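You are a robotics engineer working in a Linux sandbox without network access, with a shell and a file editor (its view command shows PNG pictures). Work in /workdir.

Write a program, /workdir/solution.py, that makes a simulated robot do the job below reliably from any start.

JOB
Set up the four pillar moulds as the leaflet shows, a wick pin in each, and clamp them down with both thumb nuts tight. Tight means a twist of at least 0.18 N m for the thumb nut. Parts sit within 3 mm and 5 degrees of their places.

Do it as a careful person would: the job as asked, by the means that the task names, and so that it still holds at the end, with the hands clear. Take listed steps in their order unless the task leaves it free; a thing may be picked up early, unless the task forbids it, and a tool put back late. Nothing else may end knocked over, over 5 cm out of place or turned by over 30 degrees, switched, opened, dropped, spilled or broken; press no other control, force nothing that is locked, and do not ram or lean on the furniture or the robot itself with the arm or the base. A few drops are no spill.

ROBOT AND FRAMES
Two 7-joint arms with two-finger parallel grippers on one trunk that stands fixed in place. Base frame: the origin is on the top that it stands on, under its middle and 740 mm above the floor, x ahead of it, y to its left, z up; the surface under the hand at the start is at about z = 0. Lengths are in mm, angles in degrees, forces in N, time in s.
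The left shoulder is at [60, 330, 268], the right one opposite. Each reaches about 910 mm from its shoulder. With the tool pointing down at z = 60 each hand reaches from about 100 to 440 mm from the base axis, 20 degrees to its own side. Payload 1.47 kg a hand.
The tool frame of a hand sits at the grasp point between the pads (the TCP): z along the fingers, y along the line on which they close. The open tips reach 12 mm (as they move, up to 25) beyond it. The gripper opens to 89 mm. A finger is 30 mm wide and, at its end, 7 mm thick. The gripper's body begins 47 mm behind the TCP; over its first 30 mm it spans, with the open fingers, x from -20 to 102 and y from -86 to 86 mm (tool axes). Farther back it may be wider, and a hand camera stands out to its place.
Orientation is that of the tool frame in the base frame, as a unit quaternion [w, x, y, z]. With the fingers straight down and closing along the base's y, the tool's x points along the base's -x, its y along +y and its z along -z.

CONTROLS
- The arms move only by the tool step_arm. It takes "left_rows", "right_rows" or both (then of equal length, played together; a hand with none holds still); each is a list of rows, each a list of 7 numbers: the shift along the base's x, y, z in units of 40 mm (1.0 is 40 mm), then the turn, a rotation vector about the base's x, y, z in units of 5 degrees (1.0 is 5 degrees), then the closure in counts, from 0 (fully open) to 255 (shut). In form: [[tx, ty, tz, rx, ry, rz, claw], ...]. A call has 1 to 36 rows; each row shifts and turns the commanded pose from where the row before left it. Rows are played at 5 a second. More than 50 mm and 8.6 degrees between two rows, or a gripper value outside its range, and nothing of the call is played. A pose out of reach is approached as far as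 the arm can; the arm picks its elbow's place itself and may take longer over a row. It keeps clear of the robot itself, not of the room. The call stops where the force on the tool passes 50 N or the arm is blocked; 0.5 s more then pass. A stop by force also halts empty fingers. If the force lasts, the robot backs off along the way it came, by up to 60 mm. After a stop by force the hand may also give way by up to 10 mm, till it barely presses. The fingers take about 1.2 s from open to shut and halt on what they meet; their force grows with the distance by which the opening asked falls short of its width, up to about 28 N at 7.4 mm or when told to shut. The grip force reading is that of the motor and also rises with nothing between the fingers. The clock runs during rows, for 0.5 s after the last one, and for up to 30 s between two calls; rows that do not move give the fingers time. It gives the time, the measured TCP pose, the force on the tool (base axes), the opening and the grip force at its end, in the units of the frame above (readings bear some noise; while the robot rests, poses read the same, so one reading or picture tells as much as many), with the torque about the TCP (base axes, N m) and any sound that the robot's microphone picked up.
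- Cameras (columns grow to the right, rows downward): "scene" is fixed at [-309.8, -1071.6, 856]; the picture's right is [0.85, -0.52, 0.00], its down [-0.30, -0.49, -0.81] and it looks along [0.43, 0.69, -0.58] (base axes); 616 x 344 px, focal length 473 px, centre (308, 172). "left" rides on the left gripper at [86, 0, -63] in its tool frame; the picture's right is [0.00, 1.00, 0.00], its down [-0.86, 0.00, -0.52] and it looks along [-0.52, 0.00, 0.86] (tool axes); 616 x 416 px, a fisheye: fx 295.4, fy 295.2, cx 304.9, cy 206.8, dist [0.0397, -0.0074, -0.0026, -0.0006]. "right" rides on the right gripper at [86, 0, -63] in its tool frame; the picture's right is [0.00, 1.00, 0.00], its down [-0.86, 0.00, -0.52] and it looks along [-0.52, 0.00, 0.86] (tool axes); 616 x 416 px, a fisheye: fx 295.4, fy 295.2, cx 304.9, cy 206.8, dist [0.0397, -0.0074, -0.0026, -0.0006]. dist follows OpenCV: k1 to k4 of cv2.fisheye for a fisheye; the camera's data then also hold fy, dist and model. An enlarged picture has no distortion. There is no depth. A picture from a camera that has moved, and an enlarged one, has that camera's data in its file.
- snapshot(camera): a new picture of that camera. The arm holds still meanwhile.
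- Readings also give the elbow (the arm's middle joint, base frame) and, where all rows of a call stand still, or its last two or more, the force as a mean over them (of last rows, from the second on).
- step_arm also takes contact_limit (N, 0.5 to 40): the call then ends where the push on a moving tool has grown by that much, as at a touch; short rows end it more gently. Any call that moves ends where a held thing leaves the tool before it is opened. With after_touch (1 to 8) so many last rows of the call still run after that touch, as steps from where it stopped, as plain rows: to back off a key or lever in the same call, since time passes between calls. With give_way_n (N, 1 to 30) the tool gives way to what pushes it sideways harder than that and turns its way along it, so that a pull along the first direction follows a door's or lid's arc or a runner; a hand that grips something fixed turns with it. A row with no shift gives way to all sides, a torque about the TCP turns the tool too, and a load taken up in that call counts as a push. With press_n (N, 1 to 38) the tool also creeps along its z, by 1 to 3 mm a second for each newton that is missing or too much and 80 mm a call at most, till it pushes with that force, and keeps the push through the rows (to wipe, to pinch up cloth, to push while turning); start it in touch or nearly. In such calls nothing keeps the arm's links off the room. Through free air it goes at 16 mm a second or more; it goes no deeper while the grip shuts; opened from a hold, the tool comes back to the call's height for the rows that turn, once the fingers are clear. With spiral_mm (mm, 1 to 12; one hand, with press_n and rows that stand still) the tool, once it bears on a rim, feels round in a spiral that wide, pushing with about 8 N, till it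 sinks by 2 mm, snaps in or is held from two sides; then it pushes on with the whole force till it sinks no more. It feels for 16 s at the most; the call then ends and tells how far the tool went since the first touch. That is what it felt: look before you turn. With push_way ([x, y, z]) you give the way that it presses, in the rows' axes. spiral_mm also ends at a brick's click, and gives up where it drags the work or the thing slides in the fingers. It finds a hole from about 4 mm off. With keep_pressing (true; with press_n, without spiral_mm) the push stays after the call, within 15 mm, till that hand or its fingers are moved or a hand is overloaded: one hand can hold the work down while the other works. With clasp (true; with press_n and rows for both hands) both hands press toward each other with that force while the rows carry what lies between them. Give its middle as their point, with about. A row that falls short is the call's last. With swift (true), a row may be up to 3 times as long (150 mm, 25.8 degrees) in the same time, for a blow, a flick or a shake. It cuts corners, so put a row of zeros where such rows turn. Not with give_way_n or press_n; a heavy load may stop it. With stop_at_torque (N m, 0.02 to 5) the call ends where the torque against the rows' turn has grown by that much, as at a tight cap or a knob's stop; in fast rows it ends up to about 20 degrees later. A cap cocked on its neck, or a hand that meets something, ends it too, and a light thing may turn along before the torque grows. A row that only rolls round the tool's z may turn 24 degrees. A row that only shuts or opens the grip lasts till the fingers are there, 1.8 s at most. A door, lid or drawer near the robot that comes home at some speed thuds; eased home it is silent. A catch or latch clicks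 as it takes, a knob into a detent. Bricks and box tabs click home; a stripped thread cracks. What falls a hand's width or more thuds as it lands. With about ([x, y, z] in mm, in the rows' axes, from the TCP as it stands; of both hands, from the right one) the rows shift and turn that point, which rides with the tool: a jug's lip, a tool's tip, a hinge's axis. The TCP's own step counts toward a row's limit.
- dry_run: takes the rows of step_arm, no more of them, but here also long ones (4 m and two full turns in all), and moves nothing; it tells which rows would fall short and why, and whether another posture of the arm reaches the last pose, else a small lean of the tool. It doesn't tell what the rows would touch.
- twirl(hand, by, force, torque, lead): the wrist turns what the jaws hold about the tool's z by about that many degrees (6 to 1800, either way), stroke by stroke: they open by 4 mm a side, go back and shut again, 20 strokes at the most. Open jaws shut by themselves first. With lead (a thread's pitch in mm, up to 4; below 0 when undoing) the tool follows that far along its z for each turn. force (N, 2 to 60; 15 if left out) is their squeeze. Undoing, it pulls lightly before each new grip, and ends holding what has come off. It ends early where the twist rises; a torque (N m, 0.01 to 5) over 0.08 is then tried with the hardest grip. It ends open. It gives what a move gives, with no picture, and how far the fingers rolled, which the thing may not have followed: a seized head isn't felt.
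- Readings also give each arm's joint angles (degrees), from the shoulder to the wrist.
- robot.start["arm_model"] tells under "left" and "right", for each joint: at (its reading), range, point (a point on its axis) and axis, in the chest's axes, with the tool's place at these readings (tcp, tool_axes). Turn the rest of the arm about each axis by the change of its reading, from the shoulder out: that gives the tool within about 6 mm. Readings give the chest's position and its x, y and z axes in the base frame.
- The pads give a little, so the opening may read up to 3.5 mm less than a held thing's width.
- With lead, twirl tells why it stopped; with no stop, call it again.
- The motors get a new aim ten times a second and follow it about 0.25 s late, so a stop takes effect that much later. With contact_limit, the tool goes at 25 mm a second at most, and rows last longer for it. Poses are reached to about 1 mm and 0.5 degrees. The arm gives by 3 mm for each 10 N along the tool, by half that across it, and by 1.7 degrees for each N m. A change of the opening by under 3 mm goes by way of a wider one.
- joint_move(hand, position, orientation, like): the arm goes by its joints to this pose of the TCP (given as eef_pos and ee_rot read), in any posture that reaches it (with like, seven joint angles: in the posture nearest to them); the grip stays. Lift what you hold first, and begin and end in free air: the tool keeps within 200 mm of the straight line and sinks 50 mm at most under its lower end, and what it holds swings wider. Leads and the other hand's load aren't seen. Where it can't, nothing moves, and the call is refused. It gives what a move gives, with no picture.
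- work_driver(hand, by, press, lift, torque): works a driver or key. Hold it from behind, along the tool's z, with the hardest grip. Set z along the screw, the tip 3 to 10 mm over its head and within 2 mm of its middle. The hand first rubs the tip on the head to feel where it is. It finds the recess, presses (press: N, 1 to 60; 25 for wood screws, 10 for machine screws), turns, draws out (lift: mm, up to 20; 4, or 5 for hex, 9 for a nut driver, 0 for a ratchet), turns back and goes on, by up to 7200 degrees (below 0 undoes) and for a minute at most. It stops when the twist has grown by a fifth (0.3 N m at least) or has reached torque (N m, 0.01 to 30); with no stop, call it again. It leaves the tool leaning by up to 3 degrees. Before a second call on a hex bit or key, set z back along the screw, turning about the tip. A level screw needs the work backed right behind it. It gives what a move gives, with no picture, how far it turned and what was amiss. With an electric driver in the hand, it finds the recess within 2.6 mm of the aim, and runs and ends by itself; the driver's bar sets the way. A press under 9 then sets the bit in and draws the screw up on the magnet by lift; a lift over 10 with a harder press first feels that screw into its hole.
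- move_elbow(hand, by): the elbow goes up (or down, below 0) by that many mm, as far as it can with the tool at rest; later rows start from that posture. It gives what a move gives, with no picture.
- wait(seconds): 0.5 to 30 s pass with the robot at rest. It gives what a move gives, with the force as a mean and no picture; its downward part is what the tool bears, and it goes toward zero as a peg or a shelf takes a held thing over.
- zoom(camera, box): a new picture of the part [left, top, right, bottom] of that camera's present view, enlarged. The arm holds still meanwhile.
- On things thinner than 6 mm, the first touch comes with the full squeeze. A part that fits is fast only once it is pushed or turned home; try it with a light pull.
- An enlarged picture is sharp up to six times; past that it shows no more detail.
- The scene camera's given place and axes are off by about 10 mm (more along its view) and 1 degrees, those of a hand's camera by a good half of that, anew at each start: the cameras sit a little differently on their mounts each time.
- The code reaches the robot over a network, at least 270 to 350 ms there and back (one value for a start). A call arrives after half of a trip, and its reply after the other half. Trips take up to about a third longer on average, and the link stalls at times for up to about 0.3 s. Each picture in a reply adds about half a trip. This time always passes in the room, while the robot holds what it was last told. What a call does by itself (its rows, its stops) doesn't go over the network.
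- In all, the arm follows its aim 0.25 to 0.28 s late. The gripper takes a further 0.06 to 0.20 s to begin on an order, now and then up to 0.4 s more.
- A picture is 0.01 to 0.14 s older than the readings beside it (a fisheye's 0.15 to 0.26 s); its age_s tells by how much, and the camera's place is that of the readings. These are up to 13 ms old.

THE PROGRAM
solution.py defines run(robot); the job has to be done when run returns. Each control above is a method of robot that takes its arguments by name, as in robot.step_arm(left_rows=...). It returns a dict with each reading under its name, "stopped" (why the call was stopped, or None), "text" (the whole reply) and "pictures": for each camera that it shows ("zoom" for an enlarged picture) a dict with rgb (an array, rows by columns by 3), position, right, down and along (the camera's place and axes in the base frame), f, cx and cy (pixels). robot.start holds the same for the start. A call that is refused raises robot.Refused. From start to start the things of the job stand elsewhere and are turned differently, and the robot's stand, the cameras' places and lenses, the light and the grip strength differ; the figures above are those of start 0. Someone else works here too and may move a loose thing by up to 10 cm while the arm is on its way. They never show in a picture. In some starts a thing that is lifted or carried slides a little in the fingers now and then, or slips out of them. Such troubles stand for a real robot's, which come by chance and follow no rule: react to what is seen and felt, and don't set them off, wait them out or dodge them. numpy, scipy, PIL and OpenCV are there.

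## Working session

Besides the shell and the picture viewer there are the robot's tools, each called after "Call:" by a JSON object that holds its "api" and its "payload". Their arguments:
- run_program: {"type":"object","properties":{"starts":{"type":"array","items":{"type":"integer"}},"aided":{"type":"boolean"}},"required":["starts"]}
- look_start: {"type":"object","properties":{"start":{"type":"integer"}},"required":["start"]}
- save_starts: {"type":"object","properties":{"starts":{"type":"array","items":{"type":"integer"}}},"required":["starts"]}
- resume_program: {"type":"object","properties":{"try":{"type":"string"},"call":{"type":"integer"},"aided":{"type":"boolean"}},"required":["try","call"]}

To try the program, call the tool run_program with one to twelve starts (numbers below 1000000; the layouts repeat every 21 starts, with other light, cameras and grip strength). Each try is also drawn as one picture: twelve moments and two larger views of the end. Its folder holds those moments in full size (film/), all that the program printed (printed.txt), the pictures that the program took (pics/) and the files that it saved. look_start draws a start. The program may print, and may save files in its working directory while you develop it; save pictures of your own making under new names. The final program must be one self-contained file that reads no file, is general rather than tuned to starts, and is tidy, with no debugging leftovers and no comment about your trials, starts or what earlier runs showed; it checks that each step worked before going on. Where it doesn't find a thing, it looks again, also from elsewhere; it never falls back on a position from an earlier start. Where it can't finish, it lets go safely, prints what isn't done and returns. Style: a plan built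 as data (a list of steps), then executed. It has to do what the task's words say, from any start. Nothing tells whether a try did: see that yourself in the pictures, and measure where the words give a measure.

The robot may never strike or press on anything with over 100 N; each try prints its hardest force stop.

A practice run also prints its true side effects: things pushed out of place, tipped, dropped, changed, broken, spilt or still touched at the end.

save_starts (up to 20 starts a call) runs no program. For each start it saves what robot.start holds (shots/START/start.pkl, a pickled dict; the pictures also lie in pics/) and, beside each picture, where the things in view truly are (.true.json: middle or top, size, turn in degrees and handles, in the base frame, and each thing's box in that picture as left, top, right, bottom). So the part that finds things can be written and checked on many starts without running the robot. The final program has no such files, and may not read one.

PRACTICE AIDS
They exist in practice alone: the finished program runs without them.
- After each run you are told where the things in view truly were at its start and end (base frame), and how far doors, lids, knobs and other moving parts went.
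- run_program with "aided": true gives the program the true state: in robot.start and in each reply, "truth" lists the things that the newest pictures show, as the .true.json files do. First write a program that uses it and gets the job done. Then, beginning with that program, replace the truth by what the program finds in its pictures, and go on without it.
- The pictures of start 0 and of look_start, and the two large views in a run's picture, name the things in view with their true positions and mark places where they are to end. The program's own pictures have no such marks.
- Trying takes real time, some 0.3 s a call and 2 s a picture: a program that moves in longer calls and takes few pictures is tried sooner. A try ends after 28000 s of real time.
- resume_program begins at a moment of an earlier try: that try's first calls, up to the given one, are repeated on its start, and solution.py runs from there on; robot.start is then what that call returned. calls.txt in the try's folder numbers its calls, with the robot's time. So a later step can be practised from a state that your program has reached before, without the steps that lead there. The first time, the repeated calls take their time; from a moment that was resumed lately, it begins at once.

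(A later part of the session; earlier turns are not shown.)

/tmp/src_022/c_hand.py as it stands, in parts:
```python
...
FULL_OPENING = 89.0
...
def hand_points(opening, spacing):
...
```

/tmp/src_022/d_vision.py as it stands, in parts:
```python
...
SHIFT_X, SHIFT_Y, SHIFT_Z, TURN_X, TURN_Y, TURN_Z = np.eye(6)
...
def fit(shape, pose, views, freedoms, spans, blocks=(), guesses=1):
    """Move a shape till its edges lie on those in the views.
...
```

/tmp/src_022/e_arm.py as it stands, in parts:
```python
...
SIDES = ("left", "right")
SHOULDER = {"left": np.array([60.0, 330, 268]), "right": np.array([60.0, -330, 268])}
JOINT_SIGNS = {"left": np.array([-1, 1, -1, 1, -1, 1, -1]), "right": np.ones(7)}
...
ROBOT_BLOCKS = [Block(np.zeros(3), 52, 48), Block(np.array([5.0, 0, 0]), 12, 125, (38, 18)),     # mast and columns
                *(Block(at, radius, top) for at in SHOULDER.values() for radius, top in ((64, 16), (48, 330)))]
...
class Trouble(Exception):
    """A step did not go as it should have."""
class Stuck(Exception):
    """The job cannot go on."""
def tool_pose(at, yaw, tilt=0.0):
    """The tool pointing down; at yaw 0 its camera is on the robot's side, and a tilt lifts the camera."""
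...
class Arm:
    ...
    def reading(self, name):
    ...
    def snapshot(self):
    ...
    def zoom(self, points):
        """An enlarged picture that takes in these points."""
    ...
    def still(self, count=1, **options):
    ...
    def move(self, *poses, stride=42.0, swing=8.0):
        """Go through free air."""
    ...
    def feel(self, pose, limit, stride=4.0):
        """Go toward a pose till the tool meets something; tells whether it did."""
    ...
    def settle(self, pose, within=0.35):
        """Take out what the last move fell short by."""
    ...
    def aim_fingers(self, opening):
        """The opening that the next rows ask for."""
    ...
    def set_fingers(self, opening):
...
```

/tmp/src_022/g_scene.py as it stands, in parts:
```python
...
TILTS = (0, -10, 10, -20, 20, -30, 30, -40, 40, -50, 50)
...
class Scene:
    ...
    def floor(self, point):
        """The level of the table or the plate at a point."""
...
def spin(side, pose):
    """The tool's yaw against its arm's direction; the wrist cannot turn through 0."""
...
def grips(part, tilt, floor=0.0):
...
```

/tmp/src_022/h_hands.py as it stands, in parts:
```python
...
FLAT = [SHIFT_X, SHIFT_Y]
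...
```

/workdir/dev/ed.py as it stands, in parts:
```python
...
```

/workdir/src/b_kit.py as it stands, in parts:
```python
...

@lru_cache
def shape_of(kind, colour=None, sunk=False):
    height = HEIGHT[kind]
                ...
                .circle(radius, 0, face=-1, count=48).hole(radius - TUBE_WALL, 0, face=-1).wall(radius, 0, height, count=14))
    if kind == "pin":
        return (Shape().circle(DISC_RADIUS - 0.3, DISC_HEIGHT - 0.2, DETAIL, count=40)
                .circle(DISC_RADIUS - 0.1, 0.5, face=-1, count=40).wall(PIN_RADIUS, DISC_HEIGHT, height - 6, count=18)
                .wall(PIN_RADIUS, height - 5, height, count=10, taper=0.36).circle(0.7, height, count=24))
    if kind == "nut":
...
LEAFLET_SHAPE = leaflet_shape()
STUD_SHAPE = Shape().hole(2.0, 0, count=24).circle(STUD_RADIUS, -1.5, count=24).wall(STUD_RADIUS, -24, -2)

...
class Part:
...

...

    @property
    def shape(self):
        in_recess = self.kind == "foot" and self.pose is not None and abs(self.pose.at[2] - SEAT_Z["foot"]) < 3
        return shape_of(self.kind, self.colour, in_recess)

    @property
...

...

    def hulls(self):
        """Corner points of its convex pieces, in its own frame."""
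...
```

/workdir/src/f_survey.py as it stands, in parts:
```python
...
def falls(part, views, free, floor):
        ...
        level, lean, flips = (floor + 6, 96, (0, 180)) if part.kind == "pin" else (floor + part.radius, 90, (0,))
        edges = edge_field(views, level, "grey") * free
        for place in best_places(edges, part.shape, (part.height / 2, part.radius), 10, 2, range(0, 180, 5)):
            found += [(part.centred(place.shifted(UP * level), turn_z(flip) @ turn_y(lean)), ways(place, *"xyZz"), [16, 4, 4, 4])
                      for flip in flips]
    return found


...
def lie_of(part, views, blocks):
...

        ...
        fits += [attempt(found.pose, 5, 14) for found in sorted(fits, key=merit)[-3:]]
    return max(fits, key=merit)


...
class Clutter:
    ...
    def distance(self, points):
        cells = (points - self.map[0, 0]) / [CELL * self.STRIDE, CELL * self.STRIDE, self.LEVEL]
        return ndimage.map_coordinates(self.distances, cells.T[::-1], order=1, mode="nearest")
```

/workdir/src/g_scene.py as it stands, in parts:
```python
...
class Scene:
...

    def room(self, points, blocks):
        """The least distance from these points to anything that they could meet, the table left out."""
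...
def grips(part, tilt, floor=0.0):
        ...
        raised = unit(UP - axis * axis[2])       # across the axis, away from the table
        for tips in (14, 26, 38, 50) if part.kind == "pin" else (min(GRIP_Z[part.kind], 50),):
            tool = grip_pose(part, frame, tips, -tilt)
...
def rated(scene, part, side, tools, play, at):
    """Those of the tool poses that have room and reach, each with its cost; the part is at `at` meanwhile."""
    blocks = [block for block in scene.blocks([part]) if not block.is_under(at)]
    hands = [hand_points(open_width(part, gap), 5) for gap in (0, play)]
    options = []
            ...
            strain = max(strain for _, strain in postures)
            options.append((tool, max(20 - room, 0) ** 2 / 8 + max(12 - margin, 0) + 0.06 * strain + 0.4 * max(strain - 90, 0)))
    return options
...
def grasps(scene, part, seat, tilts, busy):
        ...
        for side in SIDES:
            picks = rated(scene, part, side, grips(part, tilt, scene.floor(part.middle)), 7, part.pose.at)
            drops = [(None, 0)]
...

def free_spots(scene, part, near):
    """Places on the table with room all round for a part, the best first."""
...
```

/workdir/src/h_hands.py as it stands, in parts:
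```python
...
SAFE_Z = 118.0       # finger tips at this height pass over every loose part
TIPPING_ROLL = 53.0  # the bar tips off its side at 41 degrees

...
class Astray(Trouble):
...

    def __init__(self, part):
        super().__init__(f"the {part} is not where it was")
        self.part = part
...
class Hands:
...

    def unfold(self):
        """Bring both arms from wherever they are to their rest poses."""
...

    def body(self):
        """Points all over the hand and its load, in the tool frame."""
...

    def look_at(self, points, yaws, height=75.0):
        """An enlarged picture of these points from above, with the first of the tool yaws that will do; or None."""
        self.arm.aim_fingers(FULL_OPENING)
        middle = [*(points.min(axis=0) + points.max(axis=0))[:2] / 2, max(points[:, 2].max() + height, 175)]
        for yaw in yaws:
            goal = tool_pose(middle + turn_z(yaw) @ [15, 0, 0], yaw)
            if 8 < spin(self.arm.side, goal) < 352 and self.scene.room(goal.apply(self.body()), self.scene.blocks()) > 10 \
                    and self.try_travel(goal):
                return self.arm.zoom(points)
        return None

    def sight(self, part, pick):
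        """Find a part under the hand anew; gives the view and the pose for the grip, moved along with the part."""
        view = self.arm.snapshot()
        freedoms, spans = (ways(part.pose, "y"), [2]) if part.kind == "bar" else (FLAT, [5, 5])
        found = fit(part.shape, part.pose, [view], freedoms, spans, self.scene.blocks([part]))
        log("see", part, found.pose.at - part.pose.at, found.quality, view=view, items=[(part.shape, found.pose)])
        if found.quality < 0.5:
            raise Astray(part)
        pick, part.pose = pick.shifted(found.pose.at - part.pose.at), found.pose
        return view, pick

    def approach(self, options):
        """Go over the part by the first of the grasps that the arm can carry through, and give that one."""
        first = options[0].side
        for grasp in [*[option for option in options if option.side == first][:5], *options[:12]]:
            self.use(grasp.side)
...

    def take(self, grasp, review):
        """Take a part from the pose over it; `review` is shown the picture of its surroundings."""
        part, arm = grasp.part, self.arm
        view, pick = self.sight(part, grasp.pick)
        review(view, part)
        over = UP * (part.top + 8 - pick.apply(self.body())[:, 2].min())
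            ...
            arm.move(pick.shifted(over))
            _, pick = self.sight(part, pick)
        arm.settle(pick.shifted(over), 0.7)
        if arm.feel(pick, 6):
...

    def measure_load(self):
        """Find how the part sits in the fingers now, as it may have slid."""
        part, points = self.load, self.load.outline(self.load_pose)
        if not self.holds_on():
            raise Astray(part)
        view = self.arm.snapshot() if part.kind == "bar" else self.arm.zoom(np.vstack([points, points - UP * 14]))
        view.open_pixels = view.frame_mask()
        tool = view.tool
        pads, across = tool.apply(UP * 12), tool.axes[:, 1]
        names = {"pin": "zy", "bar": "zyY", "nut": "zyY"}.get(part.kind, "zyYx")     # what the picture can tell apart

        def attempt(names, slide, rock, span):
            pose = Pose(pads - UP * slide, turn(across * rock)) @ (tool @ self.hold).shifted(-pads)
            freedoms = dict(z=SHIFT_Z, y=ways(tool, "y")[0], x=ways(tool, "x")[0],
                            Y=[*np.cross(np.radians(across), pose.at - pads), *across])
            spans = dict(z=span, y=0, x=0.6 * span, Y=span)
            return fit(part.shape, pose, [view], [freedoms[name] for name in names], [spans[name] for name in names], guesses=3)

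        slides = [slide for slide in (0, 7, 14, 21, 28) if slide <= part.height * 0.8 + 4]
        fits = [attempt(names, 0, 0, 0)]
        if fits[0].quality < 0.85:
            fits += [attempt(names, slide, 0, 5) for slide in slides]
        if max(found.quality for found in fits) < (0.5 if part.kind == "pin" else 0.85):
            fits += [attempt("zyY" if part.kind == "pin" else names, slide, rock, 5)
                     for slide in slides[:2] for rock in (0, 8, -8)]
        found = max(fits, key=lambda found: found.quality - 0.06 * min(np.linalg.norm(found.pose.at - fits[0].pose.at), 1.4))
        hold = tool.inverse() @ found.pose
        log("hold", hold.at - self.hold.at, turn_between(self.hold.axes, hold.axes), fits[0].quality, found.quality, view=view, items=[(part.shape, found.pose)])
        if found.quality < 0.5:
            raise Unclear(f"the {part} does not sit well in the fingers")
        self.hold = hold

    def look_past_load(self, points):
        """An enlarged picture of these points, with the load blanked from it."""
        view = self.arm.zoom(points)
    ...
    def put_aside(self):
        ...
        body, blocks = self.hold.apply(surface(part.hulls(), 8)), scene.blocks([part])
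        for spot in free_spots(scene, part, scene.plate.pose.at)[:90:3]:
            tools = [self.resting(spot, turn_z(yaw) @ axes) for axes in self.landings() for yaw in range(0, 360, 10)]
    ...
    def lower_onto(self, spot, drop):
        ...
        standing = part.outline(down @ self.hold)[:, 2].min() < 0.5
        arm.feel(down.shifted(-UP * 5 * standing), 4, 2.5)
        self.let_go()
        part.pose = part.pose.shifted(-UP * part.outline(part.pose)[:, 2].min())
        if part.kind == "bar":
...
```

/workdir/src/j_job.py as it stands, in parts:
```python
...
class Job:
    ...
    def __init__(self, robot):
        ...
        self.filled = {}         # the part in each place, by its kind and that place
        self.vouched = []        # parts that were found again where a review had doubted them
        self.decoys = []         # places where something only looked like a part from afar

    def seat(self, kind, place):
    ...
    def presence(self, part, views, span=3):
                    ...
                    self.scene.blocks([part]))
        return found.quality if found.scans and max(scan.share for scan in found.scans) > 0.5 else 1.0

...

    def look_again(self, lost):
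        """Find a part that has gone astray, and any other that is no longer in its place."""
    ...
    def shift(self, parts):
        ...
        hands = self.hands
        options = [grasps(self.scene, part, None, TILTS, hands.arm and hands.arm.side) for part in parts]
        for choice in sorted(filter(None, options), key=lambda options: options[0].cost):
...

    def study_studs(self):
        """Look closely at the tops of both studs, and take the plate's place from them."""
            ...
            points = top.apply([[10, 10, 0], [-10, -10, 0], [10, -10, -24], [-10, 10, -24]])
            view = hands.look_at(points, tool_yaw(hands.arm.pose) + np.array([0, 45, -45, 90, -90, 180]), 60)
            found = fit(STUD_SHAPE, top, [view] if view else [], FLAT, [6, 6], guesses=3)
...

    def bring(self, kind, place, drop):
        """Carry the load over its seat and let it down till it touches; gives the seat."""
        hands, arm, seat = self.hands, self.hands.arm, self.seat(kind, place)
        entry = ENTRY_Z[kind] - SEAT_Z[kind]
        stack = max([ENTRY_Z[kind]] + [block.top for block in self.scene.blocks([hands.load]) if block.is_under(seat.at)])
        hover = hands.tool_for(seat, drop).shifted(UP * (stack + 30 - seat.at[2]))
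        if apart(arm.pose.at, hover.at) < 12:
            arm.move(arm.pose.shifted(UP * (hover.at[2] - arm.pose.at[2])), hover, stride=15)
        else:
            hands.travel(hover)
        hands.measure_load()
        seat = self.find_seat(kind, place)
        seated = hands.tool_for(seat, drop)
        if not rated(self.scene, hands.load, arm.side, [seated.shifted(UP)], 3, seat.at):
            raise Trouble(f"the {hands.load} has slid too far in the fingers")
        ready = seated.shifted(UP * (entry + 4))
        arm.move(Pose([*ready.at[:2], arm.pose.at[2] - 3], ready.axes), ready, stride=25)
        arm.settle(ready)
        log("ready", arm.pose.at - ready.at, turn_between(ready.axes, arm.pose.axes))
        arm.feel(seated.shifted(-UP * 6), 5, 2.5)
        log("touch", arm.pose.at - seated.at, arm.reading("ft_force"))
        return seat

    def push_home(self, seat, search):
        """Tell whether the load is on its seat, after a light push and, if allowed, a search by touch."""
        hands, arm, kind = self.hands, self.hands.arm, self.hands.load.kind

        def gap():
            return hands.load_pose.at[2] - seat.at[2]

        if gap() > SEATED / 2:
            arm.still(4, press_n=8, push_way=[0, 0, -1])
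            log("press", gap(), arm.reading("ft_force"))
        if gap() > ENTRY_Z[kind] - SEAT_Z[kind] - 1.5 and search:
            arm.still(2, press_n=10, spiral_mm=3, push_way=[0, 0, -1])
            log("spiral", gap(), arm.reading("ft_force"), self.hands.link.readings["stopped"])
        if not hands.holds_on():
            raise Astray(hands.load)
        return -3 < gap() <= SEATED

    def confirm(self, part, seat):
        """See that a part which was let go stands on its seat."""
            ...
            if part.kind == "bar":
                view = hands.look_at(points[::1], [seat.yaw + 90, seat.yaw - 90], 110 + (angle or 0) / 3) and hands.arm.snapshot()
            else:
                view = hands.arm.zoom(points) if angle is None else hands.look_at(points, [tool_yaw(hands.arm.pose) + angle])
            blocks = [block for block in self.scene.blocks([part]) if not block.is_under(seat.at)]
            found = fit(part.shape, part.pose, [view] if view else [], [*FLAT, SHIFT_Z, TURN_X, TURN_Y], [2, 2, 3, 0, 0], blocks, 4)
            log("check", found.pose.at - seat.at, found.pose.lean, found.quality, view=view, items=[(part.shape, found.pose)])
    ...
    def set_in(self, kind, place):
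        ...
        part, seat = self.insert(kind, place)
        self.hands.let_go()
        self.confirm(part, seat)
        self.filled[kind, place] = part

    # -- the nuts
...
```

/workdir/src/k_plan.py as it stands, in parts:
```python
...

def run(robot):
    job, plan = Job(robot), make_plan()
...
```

```bash
cd /workdir; cat > /tmp/e1.py <<'EOF'
import sys; sys.path.insert(0,'dev')
from ed import *
between('f_survey.py','''        edges = edge_field(views, level, "grey") * free
        for place''','    return found\n','''        for look in (Shape(), Shape("light", 1), Shape("light", -1)):       # any edges, or a bright or a dark stripe
            edges = edge_field(views, level, look.channel) * free
            found += [(part.centred(place.shifted(UP * level), turn_z(flip) @ turn_y(lean)), ways(place, *"xyZz"), [16, 4, 4, 4])
                      for place in best_places(edges, look, (part.height / 2, part.radius), 4, 2, range(0, 180, 5)) for flip in flips]
''')
EOF
python3 /tmp/e1.py; python3 /tmp/t1.py | paste - - | cut -c1-140;  (python3 dev/fall.py /tmp/t.png 17 18 > /tmp/a.txt 2>&1 & python3 dev/fall.py /tmp/u.png 16 20 > /tmp/b.txt 2>&1; wait); cat /tmp/a.txt /tmp/b.txt | grep "pin\|tube" | cut -c1-200
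```

```text
[202.  28.   6.] 40 [198.98  31.81   6.9 ] 0.42 1.0	[202.  28.   6.] -140 [200.5   22.92  12.87] 0.47 1.0
[ 436. -186.    6.] 95 [ 436.93 -198.12   12.58] 0.36 1.0	[ 436. -186.    6.] -85 [ 433.17 -177.94    9.22] 0.46 1.0
[436. -52.   6.] 85 [433.38 -59.19   5.4 ] 0.47 1.0	[436. -52.   6.] -95 [436.4  -51.93  13.24] 0.42 1.0
[194.  40.   6.] 40 [198.95  33.07  14.35] 0.47 1.0	[194.  40.   6.] -140 [201.55  43.34  -2.32] 0.39 1.0
[-70. 194.   6.] 90 [-61.76 213.59   6.5 ] 0.39 1.0	[-70. 194.   6.] -90 [-71.34 198.01   1.96] 0.5 1.0
[-100.  -80.    6.] 90 [-98.92 -93.88   9.09] 0.4 1.0	[-100.  -80.    6.] -90 [-96.64 -60.03  11.17] 0.42 1.0
[-70. 162.   6.] 90 [-70. 162.   6.] 0.0 0.0	[-70. 162.   6.] -90 [-71.17 146.24   3.59] 0.43 0.64
[202.  32.   6.] 45 [203.45  27.17   7.85] 0.49 1.0	[202.  32.   6.] -135 [199.95  24.91   9.31] 0.39 1.0
[204.   6.   6.] 40 [202.14  16.84   1.9 ] 0.35 1.0	[204.   6.   6.] -140 [205.74  15.47   5.11] 0.4 1.0
[ 392. -482.    6.] 150 [ 373.83 -472.17    0.33] 0.47 1.0	[ 392. -482.    6.] -30 [ 393.71 -484.63    6.31] 0.89 1.0
[228.  26.   6.] 40 [207.66  21.07   3.18] 0.4 1.0	[228.  26.   6.] -140 [209.15  22.87  16.38] 0.42 1.0
[ 420. -498.    6.] 150 [ 430.19 -504.15    5.94] 0.31 1.0	[ 420. -498.    6.] -30 [ 435.89 -509.33    1.95] 0.22 1.0
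17 | pin |  | [270. 210.] | 27s | #0 ([384. 206.] 0) | #1 [285. 134.   8.] lean 95 q 0.88 sh 0.66 0s | #2 ([ 353. -374.] 96) | #3 ([311. 423.] 96)
17 | pin |  | [394. 213.] | 23s | #0 [384. 206.  66.] lean 0 q 0.84 sh 1.00 0s | #1 ([285. 134.] 96) | #2 ([ 353. -374.] 96) | #3 ([311. 423.] 96)
17 | blue tube |  | [ 420. -360.] | 22s | #0 [ 357. -384.   16.] lean 89 q 0.76 sh 0.80 3s | #1 ([312. 431.] 90) | #2 ([435. 322.] 90) | #3 ([444. 352.] 90)
17 | red tube |  | [510. 360.] | 23s | #0 [437. 329.  24.] lean 90 q 0.83 sh 0.76 0s | #1 ([367. 247.] 0) | #2 ([311. 423.] 90) | #3 ([266. 400.] 90)
18 | pin |  | [ 420. -330.] | 44s | #0 [ 491. -316.    8.] lean 95 q 0.83 sh 1.00 0s | #1 ([353. 136.] 0) | #2 ([-90. 669.] 96) | #3 ([-91. 638.] 96)
18 | pin |  | [357. 136.] | 34s | #0 ([ 491. -317.] 96) | #1 [352. 136.  65.] lean 0 q 0.92 sh 1.00 0s | #2 ([-90. 669.] 96) | #3 ([-91. 638.] 96)
18 | green tube |  | [270. 270.] | 29s | #0 [300. 324.  18.] lean 90 q 0.89 sh 0.77 0s | #1 [246. 328.  14.] lean 90 q 0.28 sh 0.85 4s | #2 ([369. 142.] 0) | #3 ([ 220. -117.] 90)
16 | pin |  | [360. 360.] | 25s | #0 [415. 404.   7.] lean 94 q 0.76 sh 0.68 3s | #1 ([424. 107.] 96) | #2 ([-90. 671.] 96) | #3 ([-87. 635.] 96)
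16 | pin |  | [359.  94.] | 24s | #0 ([415. 404.] 96) | #1 [426. 106.  19.] lean 93 q 0.85 sh 0.58 2s | #2 ([-90. 671.] 96) | #3 ([-87. 635.] 96)
16 | blue tube |  | [ 480. -330.] | 19s | #0 [ 514. -387.   16.] lean 90 q 0.81 sh 0.80 0s | #1 ([342. 211.] 90) | #2 ([377. 182.] 90) | #3 ([355. 235.] 90)
16 | red tube |  | [270. 270.] | 27s | #0 ([346. 218.] 90) | #1 ([332. 191.] 90) | #2 ([365. 181.] 0) | #3 ([378. 243.] 90)
20 | pin |  | [ 450. -390.] | 40s | #0 ([ 394. -485.] 96) | #1 ([426. -98.] 96) | #2 ([416. -73.] 96) | #3 ([-71. 198.] 96)
20 | pin |  | [363. -46.] | 29s | #0 ([ 394. -485.] 96) | #1 [427. -98.  16.] lean 95 q 0.86 sh 0.58 0s | #2 [410. -70.   7.] lean 80 q 0.64 sh 0.30 2s | #3 ([-71. 198.] 96)
20 | green tube |  | [240. 180.] | 24s | #0 ([206.  21.] 90) | #1 ([ 388. -219.] 90) | #2 ([-79. -59.] 90) | #3 ([ 175. -119.] 0)
```

```bash
cd /workdir; cat > /tmp/e1.py <<'EOF'
import sys; sys.path.insert(0,'dev')
from ed import *
# --- shapes
sub('b_kit.py','''    if kind == "pin":
        return (Shape().circle(DISC_RADIUS - 0.3, DISC_HEIGHT - 0.2, DETAIL, count=40)
                .circle(DISC_RADIUS - 0.1, 0.5, face=-1, count=40).wall(PIN_RADIUS, DISC_HEIGHT, height - 6, count=18)
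''','''    if kind == "pin":
        return (disc_shape().wall(PIN_RADIUS, DISC_HEIGHT, height - 6, count=18)
''')
sub('b_kit.py','''@lru_cache
def shape_of''','''def disc_shape():
    return (Shape().circle(DISC_RADIUS - 0.3, DISC_HEIGHT - 0.2, DETAIL, count=40)
            .circle(DISC_RADIUS - 0.1, 0.5, face=-1, count=40))


@lru_cache
def shape_of''')
sub('b_kit.py','''STUD_SHAPE =''','''HELD_PIN_SHAPE = disc_shape().wall(PIN_RADIUS, 12, 45, count=5)
STUD_SHAPE =''')
# --- lie_of gives its merit
sub('f_survey.py','''    return max(fits, key=merit)
''','''    return max(fits, key=merit)
''')
# --- hands
between('h_hands.py','    def look_at(self','    def approach(self','''    def look_at(self, points, yaws, height=75.0):
        """An enlarged picture of these points from above, with the first of the tool yaws that will do; or None."""
        side = self.arm.side
        self.arm.aim_fingers(FULL_OPENING)
        middle = np.array([*(points.min(axis=0) + points.max(axis=0))[:2] / 2, max(points[:, 2].max() + height, 175)])
        middle += unit((middle - SHOULDER[side]) * [1, 1, 0]) * max(INNER_REACH - apart(middle, SHOULDER[side]), 0)
        for yaw in yaws:
            goal = tool_pose(middle + turn_z(yaw) @ [15, 0, 0], yaw)
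            if 8 < spin(side, goal) < 352 and self.scene.room(goal.apply(self.body()), self.scene.blocks()) > 10 \\
                    and self.try_travel(goal):
                return self.arm.zoom(points)
        return None

    def sight(self, part, pick, least):
        """Find a part under the hand anew; gives the view and the pose for the grip, moved along with the part."""
        view = self.arm.snapshot()
        freedoms, spans = (ways(pick, "y"), [2]) if part.kind == "bar" else (FLAT, [5, 5])
        found = fit(part.shape, part.pose, [view], freedoms, spans, self.scene.blocks_near(part, part.pose.at))
        log("see", part, found.pose.at - part.pose.at, found.quality, view=view, items=[(part.shape, found.pose)])
        if found.quality < least:
            raise Astray(part)
        if found.quality > 0.5:
            pick, part.pose = pick.shifted(found.pose.at - part.pose.at), found.pose
        return view, pick

''')
sub('h_hands.py','''    def take(self, grasp, review):
        """Take a part from the pose over it; `review` is shown the picture of its surroundings."""
        part, arm = grasp.part, self.arm
        view, pick = self.sight(part, grasp.pick)
''','''    def take(self, grasp, review, least):
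        """Take a part from the pose over it, if it shows there with the `least` quality; `review` is given that view."""
        part, arm = grasp.part, self.arm
        view, pick = self.sight(part, grasp.pick, least)
''')
sub('h_hands.py','self.sight(part, pick)\n','self.sight(part, pick, least)\n')
between('h_hands.py','    def measure_load(self','    def look_past_load','''    def measure_load(self):
        """Find how the part sits in the fingers now, as it may have slid.  Of the bar, too little shows for that."""
        part, points = self.load, self.load.outline(self.load_pose)
        if not self.holds_on():
            raise Astray(part)
        if part.kind == "bar":
            return
        view = self.arm.zoom(np.vstack([points, points - UP * 14]))
        view.open_pixels = view.frame_mask()
        tool, shape = view.tool, HELD_PIN_SHAPE if part.kind == "pin" else part.shape
        pads, across = tool.apply(UP * 12), tool.axes[:, 1]
        names = {"pin": "zy", "nut": "zyY"}.get(part.kind, "zyYx")     # what the picture can tell apart

        def attempt(names, slide, rock, span):
            pose = Pose(pads - UP * slide, turn(across * rock)) @ (tool @ self.hold).shifted(-pads)
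            freedoms = dict(z=SHIFT_Z, y=ways(tool, "y")[0], x=ways(tool, "x")[0], Y=turning(across, pads, pose))
            spans = dict(z=span, y=0.2 * span * (part.kind == "pin"), x=0.6 * span, Y=span)
            return fit(shape, pose, [view], [freedoms[name] for name in names], [spans[name] for name in names], guesses=3)

        slides = [slide for slide in (0, 7, 14, 21, 28) if slide <= part.height * 0.8 + 4]
        fits = [attempt(names, 0, 0, 0)]
        if fits[0].quality < 0.85:
            fits += [attempt(names, slide, 0, 5) for slide in slides]
        if max(found.quality for found in fits) < (0.5 if part.kind == "pin" else 0.85):
            fits += [attempt("zyY" if part.kind == "pin" else names, slide, rock, 5)
                     for slide in slides[:2] for rock in (0, 8, -8)]
        found = max(fits, key=lambda found: found.quality - 0.06 * min(np.linalg.norm(found.pose.at - fits[0].pose.at), 1.4))
        hold = tool.inverse() @ found.pose
        log("hold", hold.at - self.hold.at, turn_between(self.hold.axes, hold.axes), fits[0].quality, found.quality, view=view, items=[(shape, found.pose)])
        if found.quality < 0.5:
            raise Unclear(f"the {part} does not sit well in the fingers")
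        self.hold = hold

''')
sub('h_hands.py','''        for spot in free_spots(scene, part, scene.plate.pose.at)[:90:3]:''','''        for spot in free_spots(scene, part, arm.side)[:90:3]:''')
sub('h_hands.py','''        arm.feel(down.shifted(-UP * 5 * standing), 4, 2.5)
        self.let_go()
''','''        arm.feel(down.shifted(-UP * down.apply(hand_points(round(part.width), 5))[:, 2].min() * standing), 4, 2.5)
        if not self.holds_on():
            raise Astray(part)
        self.let_go()
''')
sub('h_hands.py','''TIPPING_ROLL =''','''INNER_REACH = 230.0  # nearer to its base, an arm cannot point straight down
TIPPING_ROLL =''')
# --- scene
sub('g_scene.py','''    def room(self''','''    def blocks_near(self, part, at):
        """The blocks of all the other parts but those in the stack at a point."""
        return [block for block in self.blocks([part]) if not block.is_under(at)]

    def room(self''')
sub('g_scene.py','''    blocks = [block for block in scene.blocks([part]) if not block.is_under(at)]
''','''    blocks = scene.blocks_near(part, at)
''')
sub('g_scene.py','''            options.append((tool, max(20 - room, 0) ** 2 / 8 + max(12 - margin, 0) + 0.06 * strain + 0.4 * max(strain - 90, 0)))''',
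'''            crowding = max(20 - room, 0) ** 2 / 8 + max(12 - margin, 0) + 0.3 * max(250 - apart(tool.at, SHOULDER[OTHER[side]]), 0)
            options.append((tool, crowding + 0.06 * strain + 0.4 * max(strain - 90, 0)))''')
sub('e_arm.py','''SHOULDER = {''','''OTHER = {"left": "right", "right": "left"}
SHOULDER = {''')
sub('g_scene.py','''grips(part, tilt, scene.floor(part.middle)), 7, part.pose.at)''','''grips(part, tilt, scene.floor(part.middle)), 7, part.middle)''')
sub('g_scene.py','(14, 26, 38, 50) if','(14, 26, 38, 50, 62) if')
between('g_scene.py','def free_spots',None,'''def free_spots(scene, part, side):
    """Places on the table where an arm has room all round to put a part down, the best first."""
    spots = MAP[::15, ::15].reshape(-1, 3)
    reach = {name: np.linalg.norm((spots - at)[:, :2], axis=1) for name, at in SHOULDER.items()}
    spots = spots[(spots[:, 0] > 150) & (np.abs(spots[:, 1]) < 450) & (reach[side] > 235) & (reach[OTHER[side]] > 280)]
    blocks = scene.blocks([part]) + ROBOT_BLOCKS
    room = np.min([*(block.beside(spots) for block in blocks), scene.clutter.distance(spots),
                   clear_of_leaflet(scene.leaflet, spots), scene.leaflet.at[0] + 60 - spots[:, 0]], axis=0)
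    merit = np.minimum(room, 110) - 0.06 * np.linalg.norm(spots - scene.plate.pose.at, axis=1)
    return [spots[index] for index in np.argsort(-merit) if room[index] > part.radius + 25]


''')
# --- job
sub('j_job.py','''        self.vouched = []        # parts that were found again where a review had doubted them
        self.decoys = []         # places where something only looked like a part from afar
''','''        self.lost = []           # parts that have to be found again
        self.vouched = []        # parts that were studied closely during this step
''')
sub('j_job.py','''        return found.quality if found.scans and max(scan.share for scan in found.scans) > 0.5 else 1.0''','''        return found.quality if found.share > 0.5 else 1.0''')
between('j_job.py','    def look_again(self','    def study_studs','''    # -- finding again

    def study(self, part, distant=()):
        """Look closely at a part from several sides to see just how it lies; tells whether it is there at all."""
        hands, side = self.hands, "left" if part.middle[1] > 0 else "right"
        points, along = part.outline(part.pose), np.concatenate(part.hulls())[:, 0]
        if part.kind == "bar":
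            looks = [(points[along * end > 90], part.pose.yaw + flank * np.array([90, 60, 120, 30, 150]))
                     for end, flank in ((-1, 1), (1, 1), (1, -1), (-1, -1))]
        else:
            looks = [(points, heading(part.middle - SHOULDER[side]) + angle + np.array([0, 25, -25])) for angle in (60, 180, 300)]
        close, wide = [], []
        for points, yaws in looks:
            hands.use(side)
            view = hands.look_at(np.vstack([points + 12, points - 12]), yaws, 140)
            if view:
                close.append(view)
                wide.append(hands.arm.snapshot())
        views = close if len(close) > 1 else close + nearest_views(distant, part.pose)
        found = lie_of(part, views, self.scene.blocks_near(part, part.middle))
        for view in close:
            log("study", part, found.pose.at, found.pose.yaw, found.pose.lean, found.quality, found.share, view=view, items=[(part.shape, found.pose)])
        if found.quality < SURE or found.share < 0.35:
            return False
        part.pose = found.pose
        self.vouched.append(part)
        self.scene.carve(wide)
        self.scene.clutter.forget([Block(part.middle, 30, 0)] if part.kind == "bar" else part.blocks())
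        return True

    def search(self, part, views, free, tried):
        """Study the places where a part may be, but for those `tried` before; tells whether it was found."""
        was, known = part.pose, [other for other in self.scene.parts if other not in self.lost]
        stayed = part in self.filled.values() or self.presence(part, views) > 0.35
        for poses in (lambda: [was] * stayed, lambda: likely_poses(part, views, known, free)[:4]):
            for part.pose in poses():
                if all(name != str(part) or apart(at, part.middle) > 10 for name, at in tried):
                    if self.study(part, views) and not any(other.coincides(part) for other in known):
                        if np.linalg.norm(part.middle - part.middle_at(was)) > 4 or part.pose.lean > 6:
                            self.filled = {key: other for key, other in self.filled.items() if other is not part}
                        return True
                    tried.append((str(part), part.middle))
        part.pose = was
        return False

    def look_again(self):
        """Find the parts that have gone astray, and any other that is no longer in its place."""
        scene, views, tried = self.scene, [], []
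        for twist, count in ((0, 4), (35, 16), (-35, 16)):
            views += station_views(self.hands, twist, self.lost[0].middle, count)
            if scene.plate in self.lost or self.presence(scene.plate, views) < 0.45:
                found = Part("plate")
                if not locate([found], views):
                    self.move_plate(found.pose)
            self.lost += [part for part in self.exposed() if part not in self.lost and self.presence(part, views) < 0.35]
            self.lost = [part for part in self.lost if part is not scene.plate]
            log("again", [str(part) for part in self.lost])
            free = (MAP[..., 0] > 0) & (clear_of_leaflet(scene.leaflet, MAP) > 14)
            if twist >= 0:
                free &= scene.clutter.distance(MAP) > 2
            for part in list(self.lost):
                if self.search(part, views, free, tried) or part in self.filled.values():
                    self.lost.remove(part)
            if not self.lost:
                return
        raise Stuck(f"the {self.lost[0]} is nowhere to be seen")

    def recover(self, trouble):
        """Get the hand free and the picture of the scene right after something went wrong."""
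        hands = self.hands
        if isinstance(trouble, Astray) and trouble.part not in self.lost:
            self.lost.append(trouble.part)
        if hands.load and not hands.holds_on():
            hands.load.pose = Pose(hands.load_pose.at * [1, 1, 0], turn_z(hands.load_pose.yaw))
            self.lost = [hands.load] + [part for part in self.lost if part is not hands.load]
            hands.load = None
        hands.withdraw()
        if hands.load:
            hands.put_aside()
        if self.lost:
            self.look_again()
        else:
            hands.park()

    # -- fetching

    def take(self, grasp):
        self.hands.take(grasp, self.review, 0.2 if grasp.part in self.vouched else 0.5)

    def fetch(self, kind, colour, seat):
        """Take a loose part of this kind, by a grasp that also suits its seat; gives the tool pose there."""
        hands, plate = self.hands, self.scene.plate
        for part in self.loose():
            if part is not plate and plate.blocks()[0].beside(part.outline(part.pose)).min() < 0:
                self.shift([part])
        parts = [part for part in self.loose() if part.kind == kind and part.colour in (None, colour)]
        for _ in range(3):
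            if kind == "bar" and not self.study(parts[0]):
                raise Astray(parts[0])
            tilts = (0,) if kind == "nut" else [tilt for tilt in TILTS if abs(tilt) <= 20]
            options = [grasps(self.scene, part, seat, tilts, hands.side) for part in parts if part.upright]
            options = min(filter(None, options), key=lambda options: options[0].cost, default=None)
            grasp = options and options[0].cost < 45 and hands.approach(options)
            if grasp:
                self.take(grasp)
                return grasp.drop
            self.shift(parts)
        raise Trouble(f"no grasp brings the {parts[0]} to its place")

    def shift(self, parts):
        """Stand one of these parts on a free spot, where it is easier to take."""
        hands = self.hands
        options = [grasps(self.scene, part, None, TILTS, hands.side) for part in parts]
        for choice in sorted(filter(None, options), key=lambda options: options[0].cost):
            grasp = hands.approach(choice)
            if grasp:
                self.take(grasp)
                return hands.put_aside()
        raise Astray(parts[0], "is out of the fingers' reach")

''')
sub('h_hands.py','''    def __init__(self, part):
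        super().__init__(f"the {part} is not where it was")''','''    def __init__(self, part, how="is not where it was"):
        super().__init__(f"the {part} {how}")''')
sub('h_hands.py','''    def body(self):''','''    def withdraw(self):
        """Lift the hand clear; fingers that hold no known load are first opened a little."""
        if self.arm:
            if self.load is None and self.arm.claw > 250:
                self.arm.set_fingers(min(self.arm.opening + 14, FULL_OPENING))
            self.rise(250 if self.load else 200)

    def body(self):''')
sub('h_hands.py','''    def unfold(self):''','''    @property
    def side(self):
        return self.arm and self.arm.side

    def unfold(self):''')
sub('j_job.py','hands.arm and hands.arm.side)','hands.side)')
sub('b_kit.py','''    def hulls(self):''','''    def coincides(self, other):
        """Whether a like part is in the same place."""
        return self.kind == other.kind and np.linalg.norm(self.middle - other.middle) < 8

    def hulls(self):''')
sub('f_survey.py','cells.T[::-1], order=1, mode="nearest")','np.moveaxis(cells, -1, 0)[::-1], order=1, mode="nearest")')
between('j_job.py','    def bring(self','    def confirm(self','''    def bring(self, kind, place, drop):
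        """Carry the load over its seat and let it down till it touches; gives the seat."""
        hands, arm, seat = self.hands, self.hands.arm, self.seat(kind, place)
        stack = max([ENTRY_Z[kind]] + [block.top for block in self.scene.blocks([hands.load]) if block.is_under(seat.at)])

        def over(height):
            return hands.tool_for(seat, drop).shifted(UP * (height - seat.at[2]))

        high = over(max(stack + 30, STUD_TOP + 12))
        if apart(arm.pose.at, high.at) < 12:
            arm.move(Pose([*arm.pose.at[:2], high.at[2]], arm.pose.axes), high, stride=25)
        else:
            hands.travel(high)
        hands.measure_load()
        if not rated(self.scene, hands.load, arm.side, [over(seat.at[2] + 1)], 3, seat.at):
            raise Trouble(f"the {hands.load} has slid too far in the fingers")
        arm.move(over(stack + 30))
        seat = self.find_seat(kind, place)
        ready = over(ENTRY_Z[kind] + 4)
        arm.move(over(stack + 27), over(ENTRY_Z[kind] + 20), stride=25)
        if not arm.feel(ready, 5):
            arm.settle(ready)
            log("ready", arm.pose.at - ready.at, turn_between(ready.axes, arm.pose.axes))
            arm.feel(over(seat.at[2] - (30 if kind == "pin" else 6)), 5, 2.5)
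        log("touch", arm.pose.at - over(seat.at[2]).at, arm.reading("ft_force"))
        return seat

    def push_home(self, seat, search):
        """Tell whether the load is on its seat, after a light push and, if allowed, a search by touch."""
        hands, arm, kind = self.hands, self.hands.arm, self.hands.load.kind

        def gap():
            return hands.load_pose.at[2] - seat.at[2]

        if gap() > SEATED / 2:
            arm.still(4, press_n=8, push_way=[0, 0, -1])
            log("press", gap(), arm.reading("ft_force"))
        if gap() > SEATED and (search or gap() < ENTRY_Z[kind] - SEAT_Z[kind] - 1):
            arm.still(2, press_n=10, spiral_mm=3, push_way=[0, 0, -1])
            log("spiral", gap(), arm.reading("ft_force"), self.hands.link.readings["stopped"])
        if not hands.holds_on():
            raise Astray(hands.load)
        return -3 < gap() <= (10 if kind == "bar" else SEATED)

''')
sub('j_job.py','''            blocks = [block for block in self.scene.blocks([part]) if not block.is_under(seat.at)]
''','''            blocks = self.scene.blocks_near(part, seat.at)
''')
sub('j_job.py','hands.look_at(points[::1], ','hands.look_at(points, ')
sub('j_job.py','''        self.hands.let_go()
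        self.confirm(part, seat)
''','''        self.hands.let_go()
        part.pose = seat
        self.confirm(part, seat)
''')
between('k_plan.py','def run(robot)',None,'''def clear_away(hands, refused):
    """Put down what is still held, and take the hands out of the way, as far as that can be done."""
    def put_down():
        if hands.load and hands.holds_on():
            hands.put_aside()

    def set_down_here():
        if hands.load and hands.holds_on():
            hands.arm.feel(hands.arm.pose.shifted(-UP * hands.arm.pose.at[2]), 4)
            hands.let_go()
        hands.load = None

    for action in (hands.withdraw, put_down, set_down_here, hands.withdraw, hands.park):
        try:
            action()
        except (Trouble, refused) as reason:
            print(f"While clearing away: {reason}.")


def run(robot):
    job, plan = Job(robot), make_plan()
    try:
        survey(job.hands)
        work(job, plan)
    except (Stuck, Trouble, robot.Refused) as reason:
        print(f"Stopped: {reason}.")
    clear_away(job.hands, robot.Refused)
    undone = dict.fromkeys(map(str, remaining(job, plan)))
    print(f"Not done: {'; '.join(undone)}." if undone else "The moulds are set up and clamped.")
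''')
EOF
python3 /tmp/e1.py; dev/build.sh dev/dbg.py
cat > /tmp/t1.py <<'EOF'
exec(open('/workdir/dev/lib.py').read())
import re
class A: pass
def mylog(*a,**k): mylog.a=a
log=mylog
for run in sorted(os.path.basename(r) for r in glob.glob('/workdir/runs/02[02]_*'))[int(sys.argv[1])::2]:
    kind=None; out=[]
    for l in open(f'/workdir/runs/{run}/log.txt'):
        if l.startswith('=='): kind=l.split()[1]; first=True
        if l.startswith('hold') and kind=='pin' and first:
            first=False
            n=int(l.split('[')[-1].split(']')[0]); v,P=getv(run,n); d,r=[np.array([float(x) for x in g.split()]) for g in re.findall(r'\[(.*?)\]',l)[:2]]
            h=Hands.__new__(Hands); hold=v.tool.inverse()@P[0]; h.hold=Pose(hold.at-d,turn(-r)@hold.axes); h.load=Part('pin',None,P[0])
            h.arm=A(); h.arm.pose=v.tool; h.arm.opening=5; h.arm.zoom=lambda p:v
            try: h.measure_load()
            except Unclear: pass
            a=mylog.a; out.append(f'{n}: {d[2]:.1f}>{a[1][2]:.1f}{"*"*int(abs(a[2][1])>.5)} q{float(l.split()[-2]):.2f}>{a[4]:.2f}')
    print(run,*out,sep=' | ',flush=True)
EOF
(python3 /tmp/t1.py 0 > /tmp/a.txt & python3 /tmp/t1.py 1 > /tmp/b.txt; wait); sort /tmp/a.txt /tmp/b.txt
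```

```text
2210 solution.py
020_start1 | 55: 2.0>3.9 q0.83>0.93 | 59: 4.9>4.1 q0.87>0.93 | 63: -0.0>-0.8 q0.84>0.90 | 67: 0.2>-2.7 q0.77>0.87
020_start24 | 58: 0.1>-0.9 q0.68>0.73 | 62: 0.2>0.7 q0.84>0.94 | 66: 0.1>1.0 q0.73>0.90 | 70: 0.1>1.8 q0.79>0.93
020_start25
020_start26
020_start27 | 49: 0.2>0.3 q0.81>0.95 | 53: 0.1>-0.8 q0.84>0.94 | 57: -0.3>-0.4 q0.81>0.92 | 61: -0.3>-0.2 q0.87>0.94
020_start29 | 55: 10.0>11.2 q0.82>0.96 | 60: -1.4>0.6 q0.78>0.91 | 64: -0.3>-0.8 q0.81>0.93 | 68: 0.2>0.7 q0.76>0.86
020_start30 | 52: 8.9>11.5 q0.66>0.70 | 59: 0.3>-0.4 q0.77>0.93 | 63: 0.3>0.7 q0.79>0.94 | 67: -0.4>-1.2 q0.79>0.92
020_start32 | 52: 0.4>0.3 q0.73>0.83 | 56: 0.2>0.1 q0.77>0.93 | 60: -0.1>1.9 q0.81>0.97 | 64: 0.1>0.5 q0.76>0.81
020_start33 | 52: -0.3>-0.6 q0.69>0.78 | 56: 0.9>0.3 q0.81>0.95 | 69: -0.1>-0.4 q0.82>0.89 | 86: -3.9>10.2 q0.64>0.52 | 93: -0.1>-0.3 q0.86>0.95 | 100: -0.5>-2.0 q0.72>0.90 | 104: -0.7>-1.9 q0.80>0.97
020_start34
020_start35 | 47: -0.0>-0.4 q0.69>0.83 | 51: -0.6>-1.4 q0.82>0.93 | 56: -0.4>-0.8 q0.79>0.94 | 60: 0.3>0.8 q0.70>0.92
020_start42 | 46: -0.4>-1.2 q0.84>0.88 | 50: 0.5>-0.1 q0.85>0.93 | 54: 0.5>1.8 q0.81>0.91 | 58: -0.5>-1.1 q0.81>0.90
022_start37 | 46: 0.2>0.0 q0.88>0.96 | 50: -0.6>-0.9 q0.82>0.95 | 54: -1.1>-1.2 q0.78>0.94 | 58: 0.0>-1.1 q0.76>0.87
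022_start38 | 52: -0.2>-0.4 q0.79>0.94 | 56: 0.2>-0.4 q0.84>0.93 | 60: 1.1>1.1 q0.69>0.94 | 64: 9.4>9.5 q0.53>0.59
022_start39 | 58: 0.5>-0.2 q0.75>0.90 | 62: -0.2>-0.1 q0.83>0.97 | 68: -0.4>-0.5 q0.78>0.93 | 72: 2.6>2.6 q0.73>0.94
022_start40 | 46: -1.3>-1.4 q0.69>0.93 | 50: 0.6>3.1 q0.60>0.92 | 54: -0.0>0.7 q0.79>0.96 | 58: -0.4>-0.6 q0.79>0.95
022_start41 | 62: -1.6>-1.7 q0.70>0.92 | 66: -0.3>-0.5 q0.86>0.96 | 70: 0.6>-0.6 q0.78>0.95 | 74: -0.3>-0.4 q0.85>0.93
022_start43 | 46: -0.2>-0.5 q0.79>0.90 | 55: 0.1>-0.1 q0.80>0.94 | 59: -0.3>-0.8 q0.72>0.89
022_start44 | 49: -0.6>-1.0 q0.76>0.93 | 53: -0.6>-0.8 q0.84>0.97 | 58: 0.3>-2.3 q0.58>0.93 | 64: 0.5>-0.2 q0.75>0.85
022_start46 | 50: 0.8>1.3 q0.74>0.91 | 54: -0.4>-0.5 q0.79>0.94 | 58: -1.3>-1.3 q0.71>0.88 | 62: -0.1>-0.5 q0.81>0.94
022_start47 | 46: -2.7>-2.2 q0.78>0.93 | 52: -1.3>-1.4 q0.72>0.91 | 56: 0.4>1.2 q0.74>0.89 | 60: -0.7>-0.9 q0.72>0.92
022_start48 | 46: -0.0>0.8 q0.82>0.93 | 50: 0.3>-0.1 q0.82>0.90 | 54: -0.1>-2.8 q0.62>0.87 | 58: -0.6>-0.9 q0.78>0.92
022_start50 | 46: 0.1>-1.3 q0.67>0.93 | 50: -2.6>-2.6 q0.70>0.96 | 58: -0.1>-1.6 q0.67>0.96 | 62: -0.4>-1.5 q0.71>0.91
022_start54 | 50: -2.3>-2.3 q0.86>0.96 | 58: 0.8>-0.0 q0.89>0.93 | 63: -0.8>-1.1 q0.77>0.92 | 67: -0.5>-1.2 q0.79>0.96
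```

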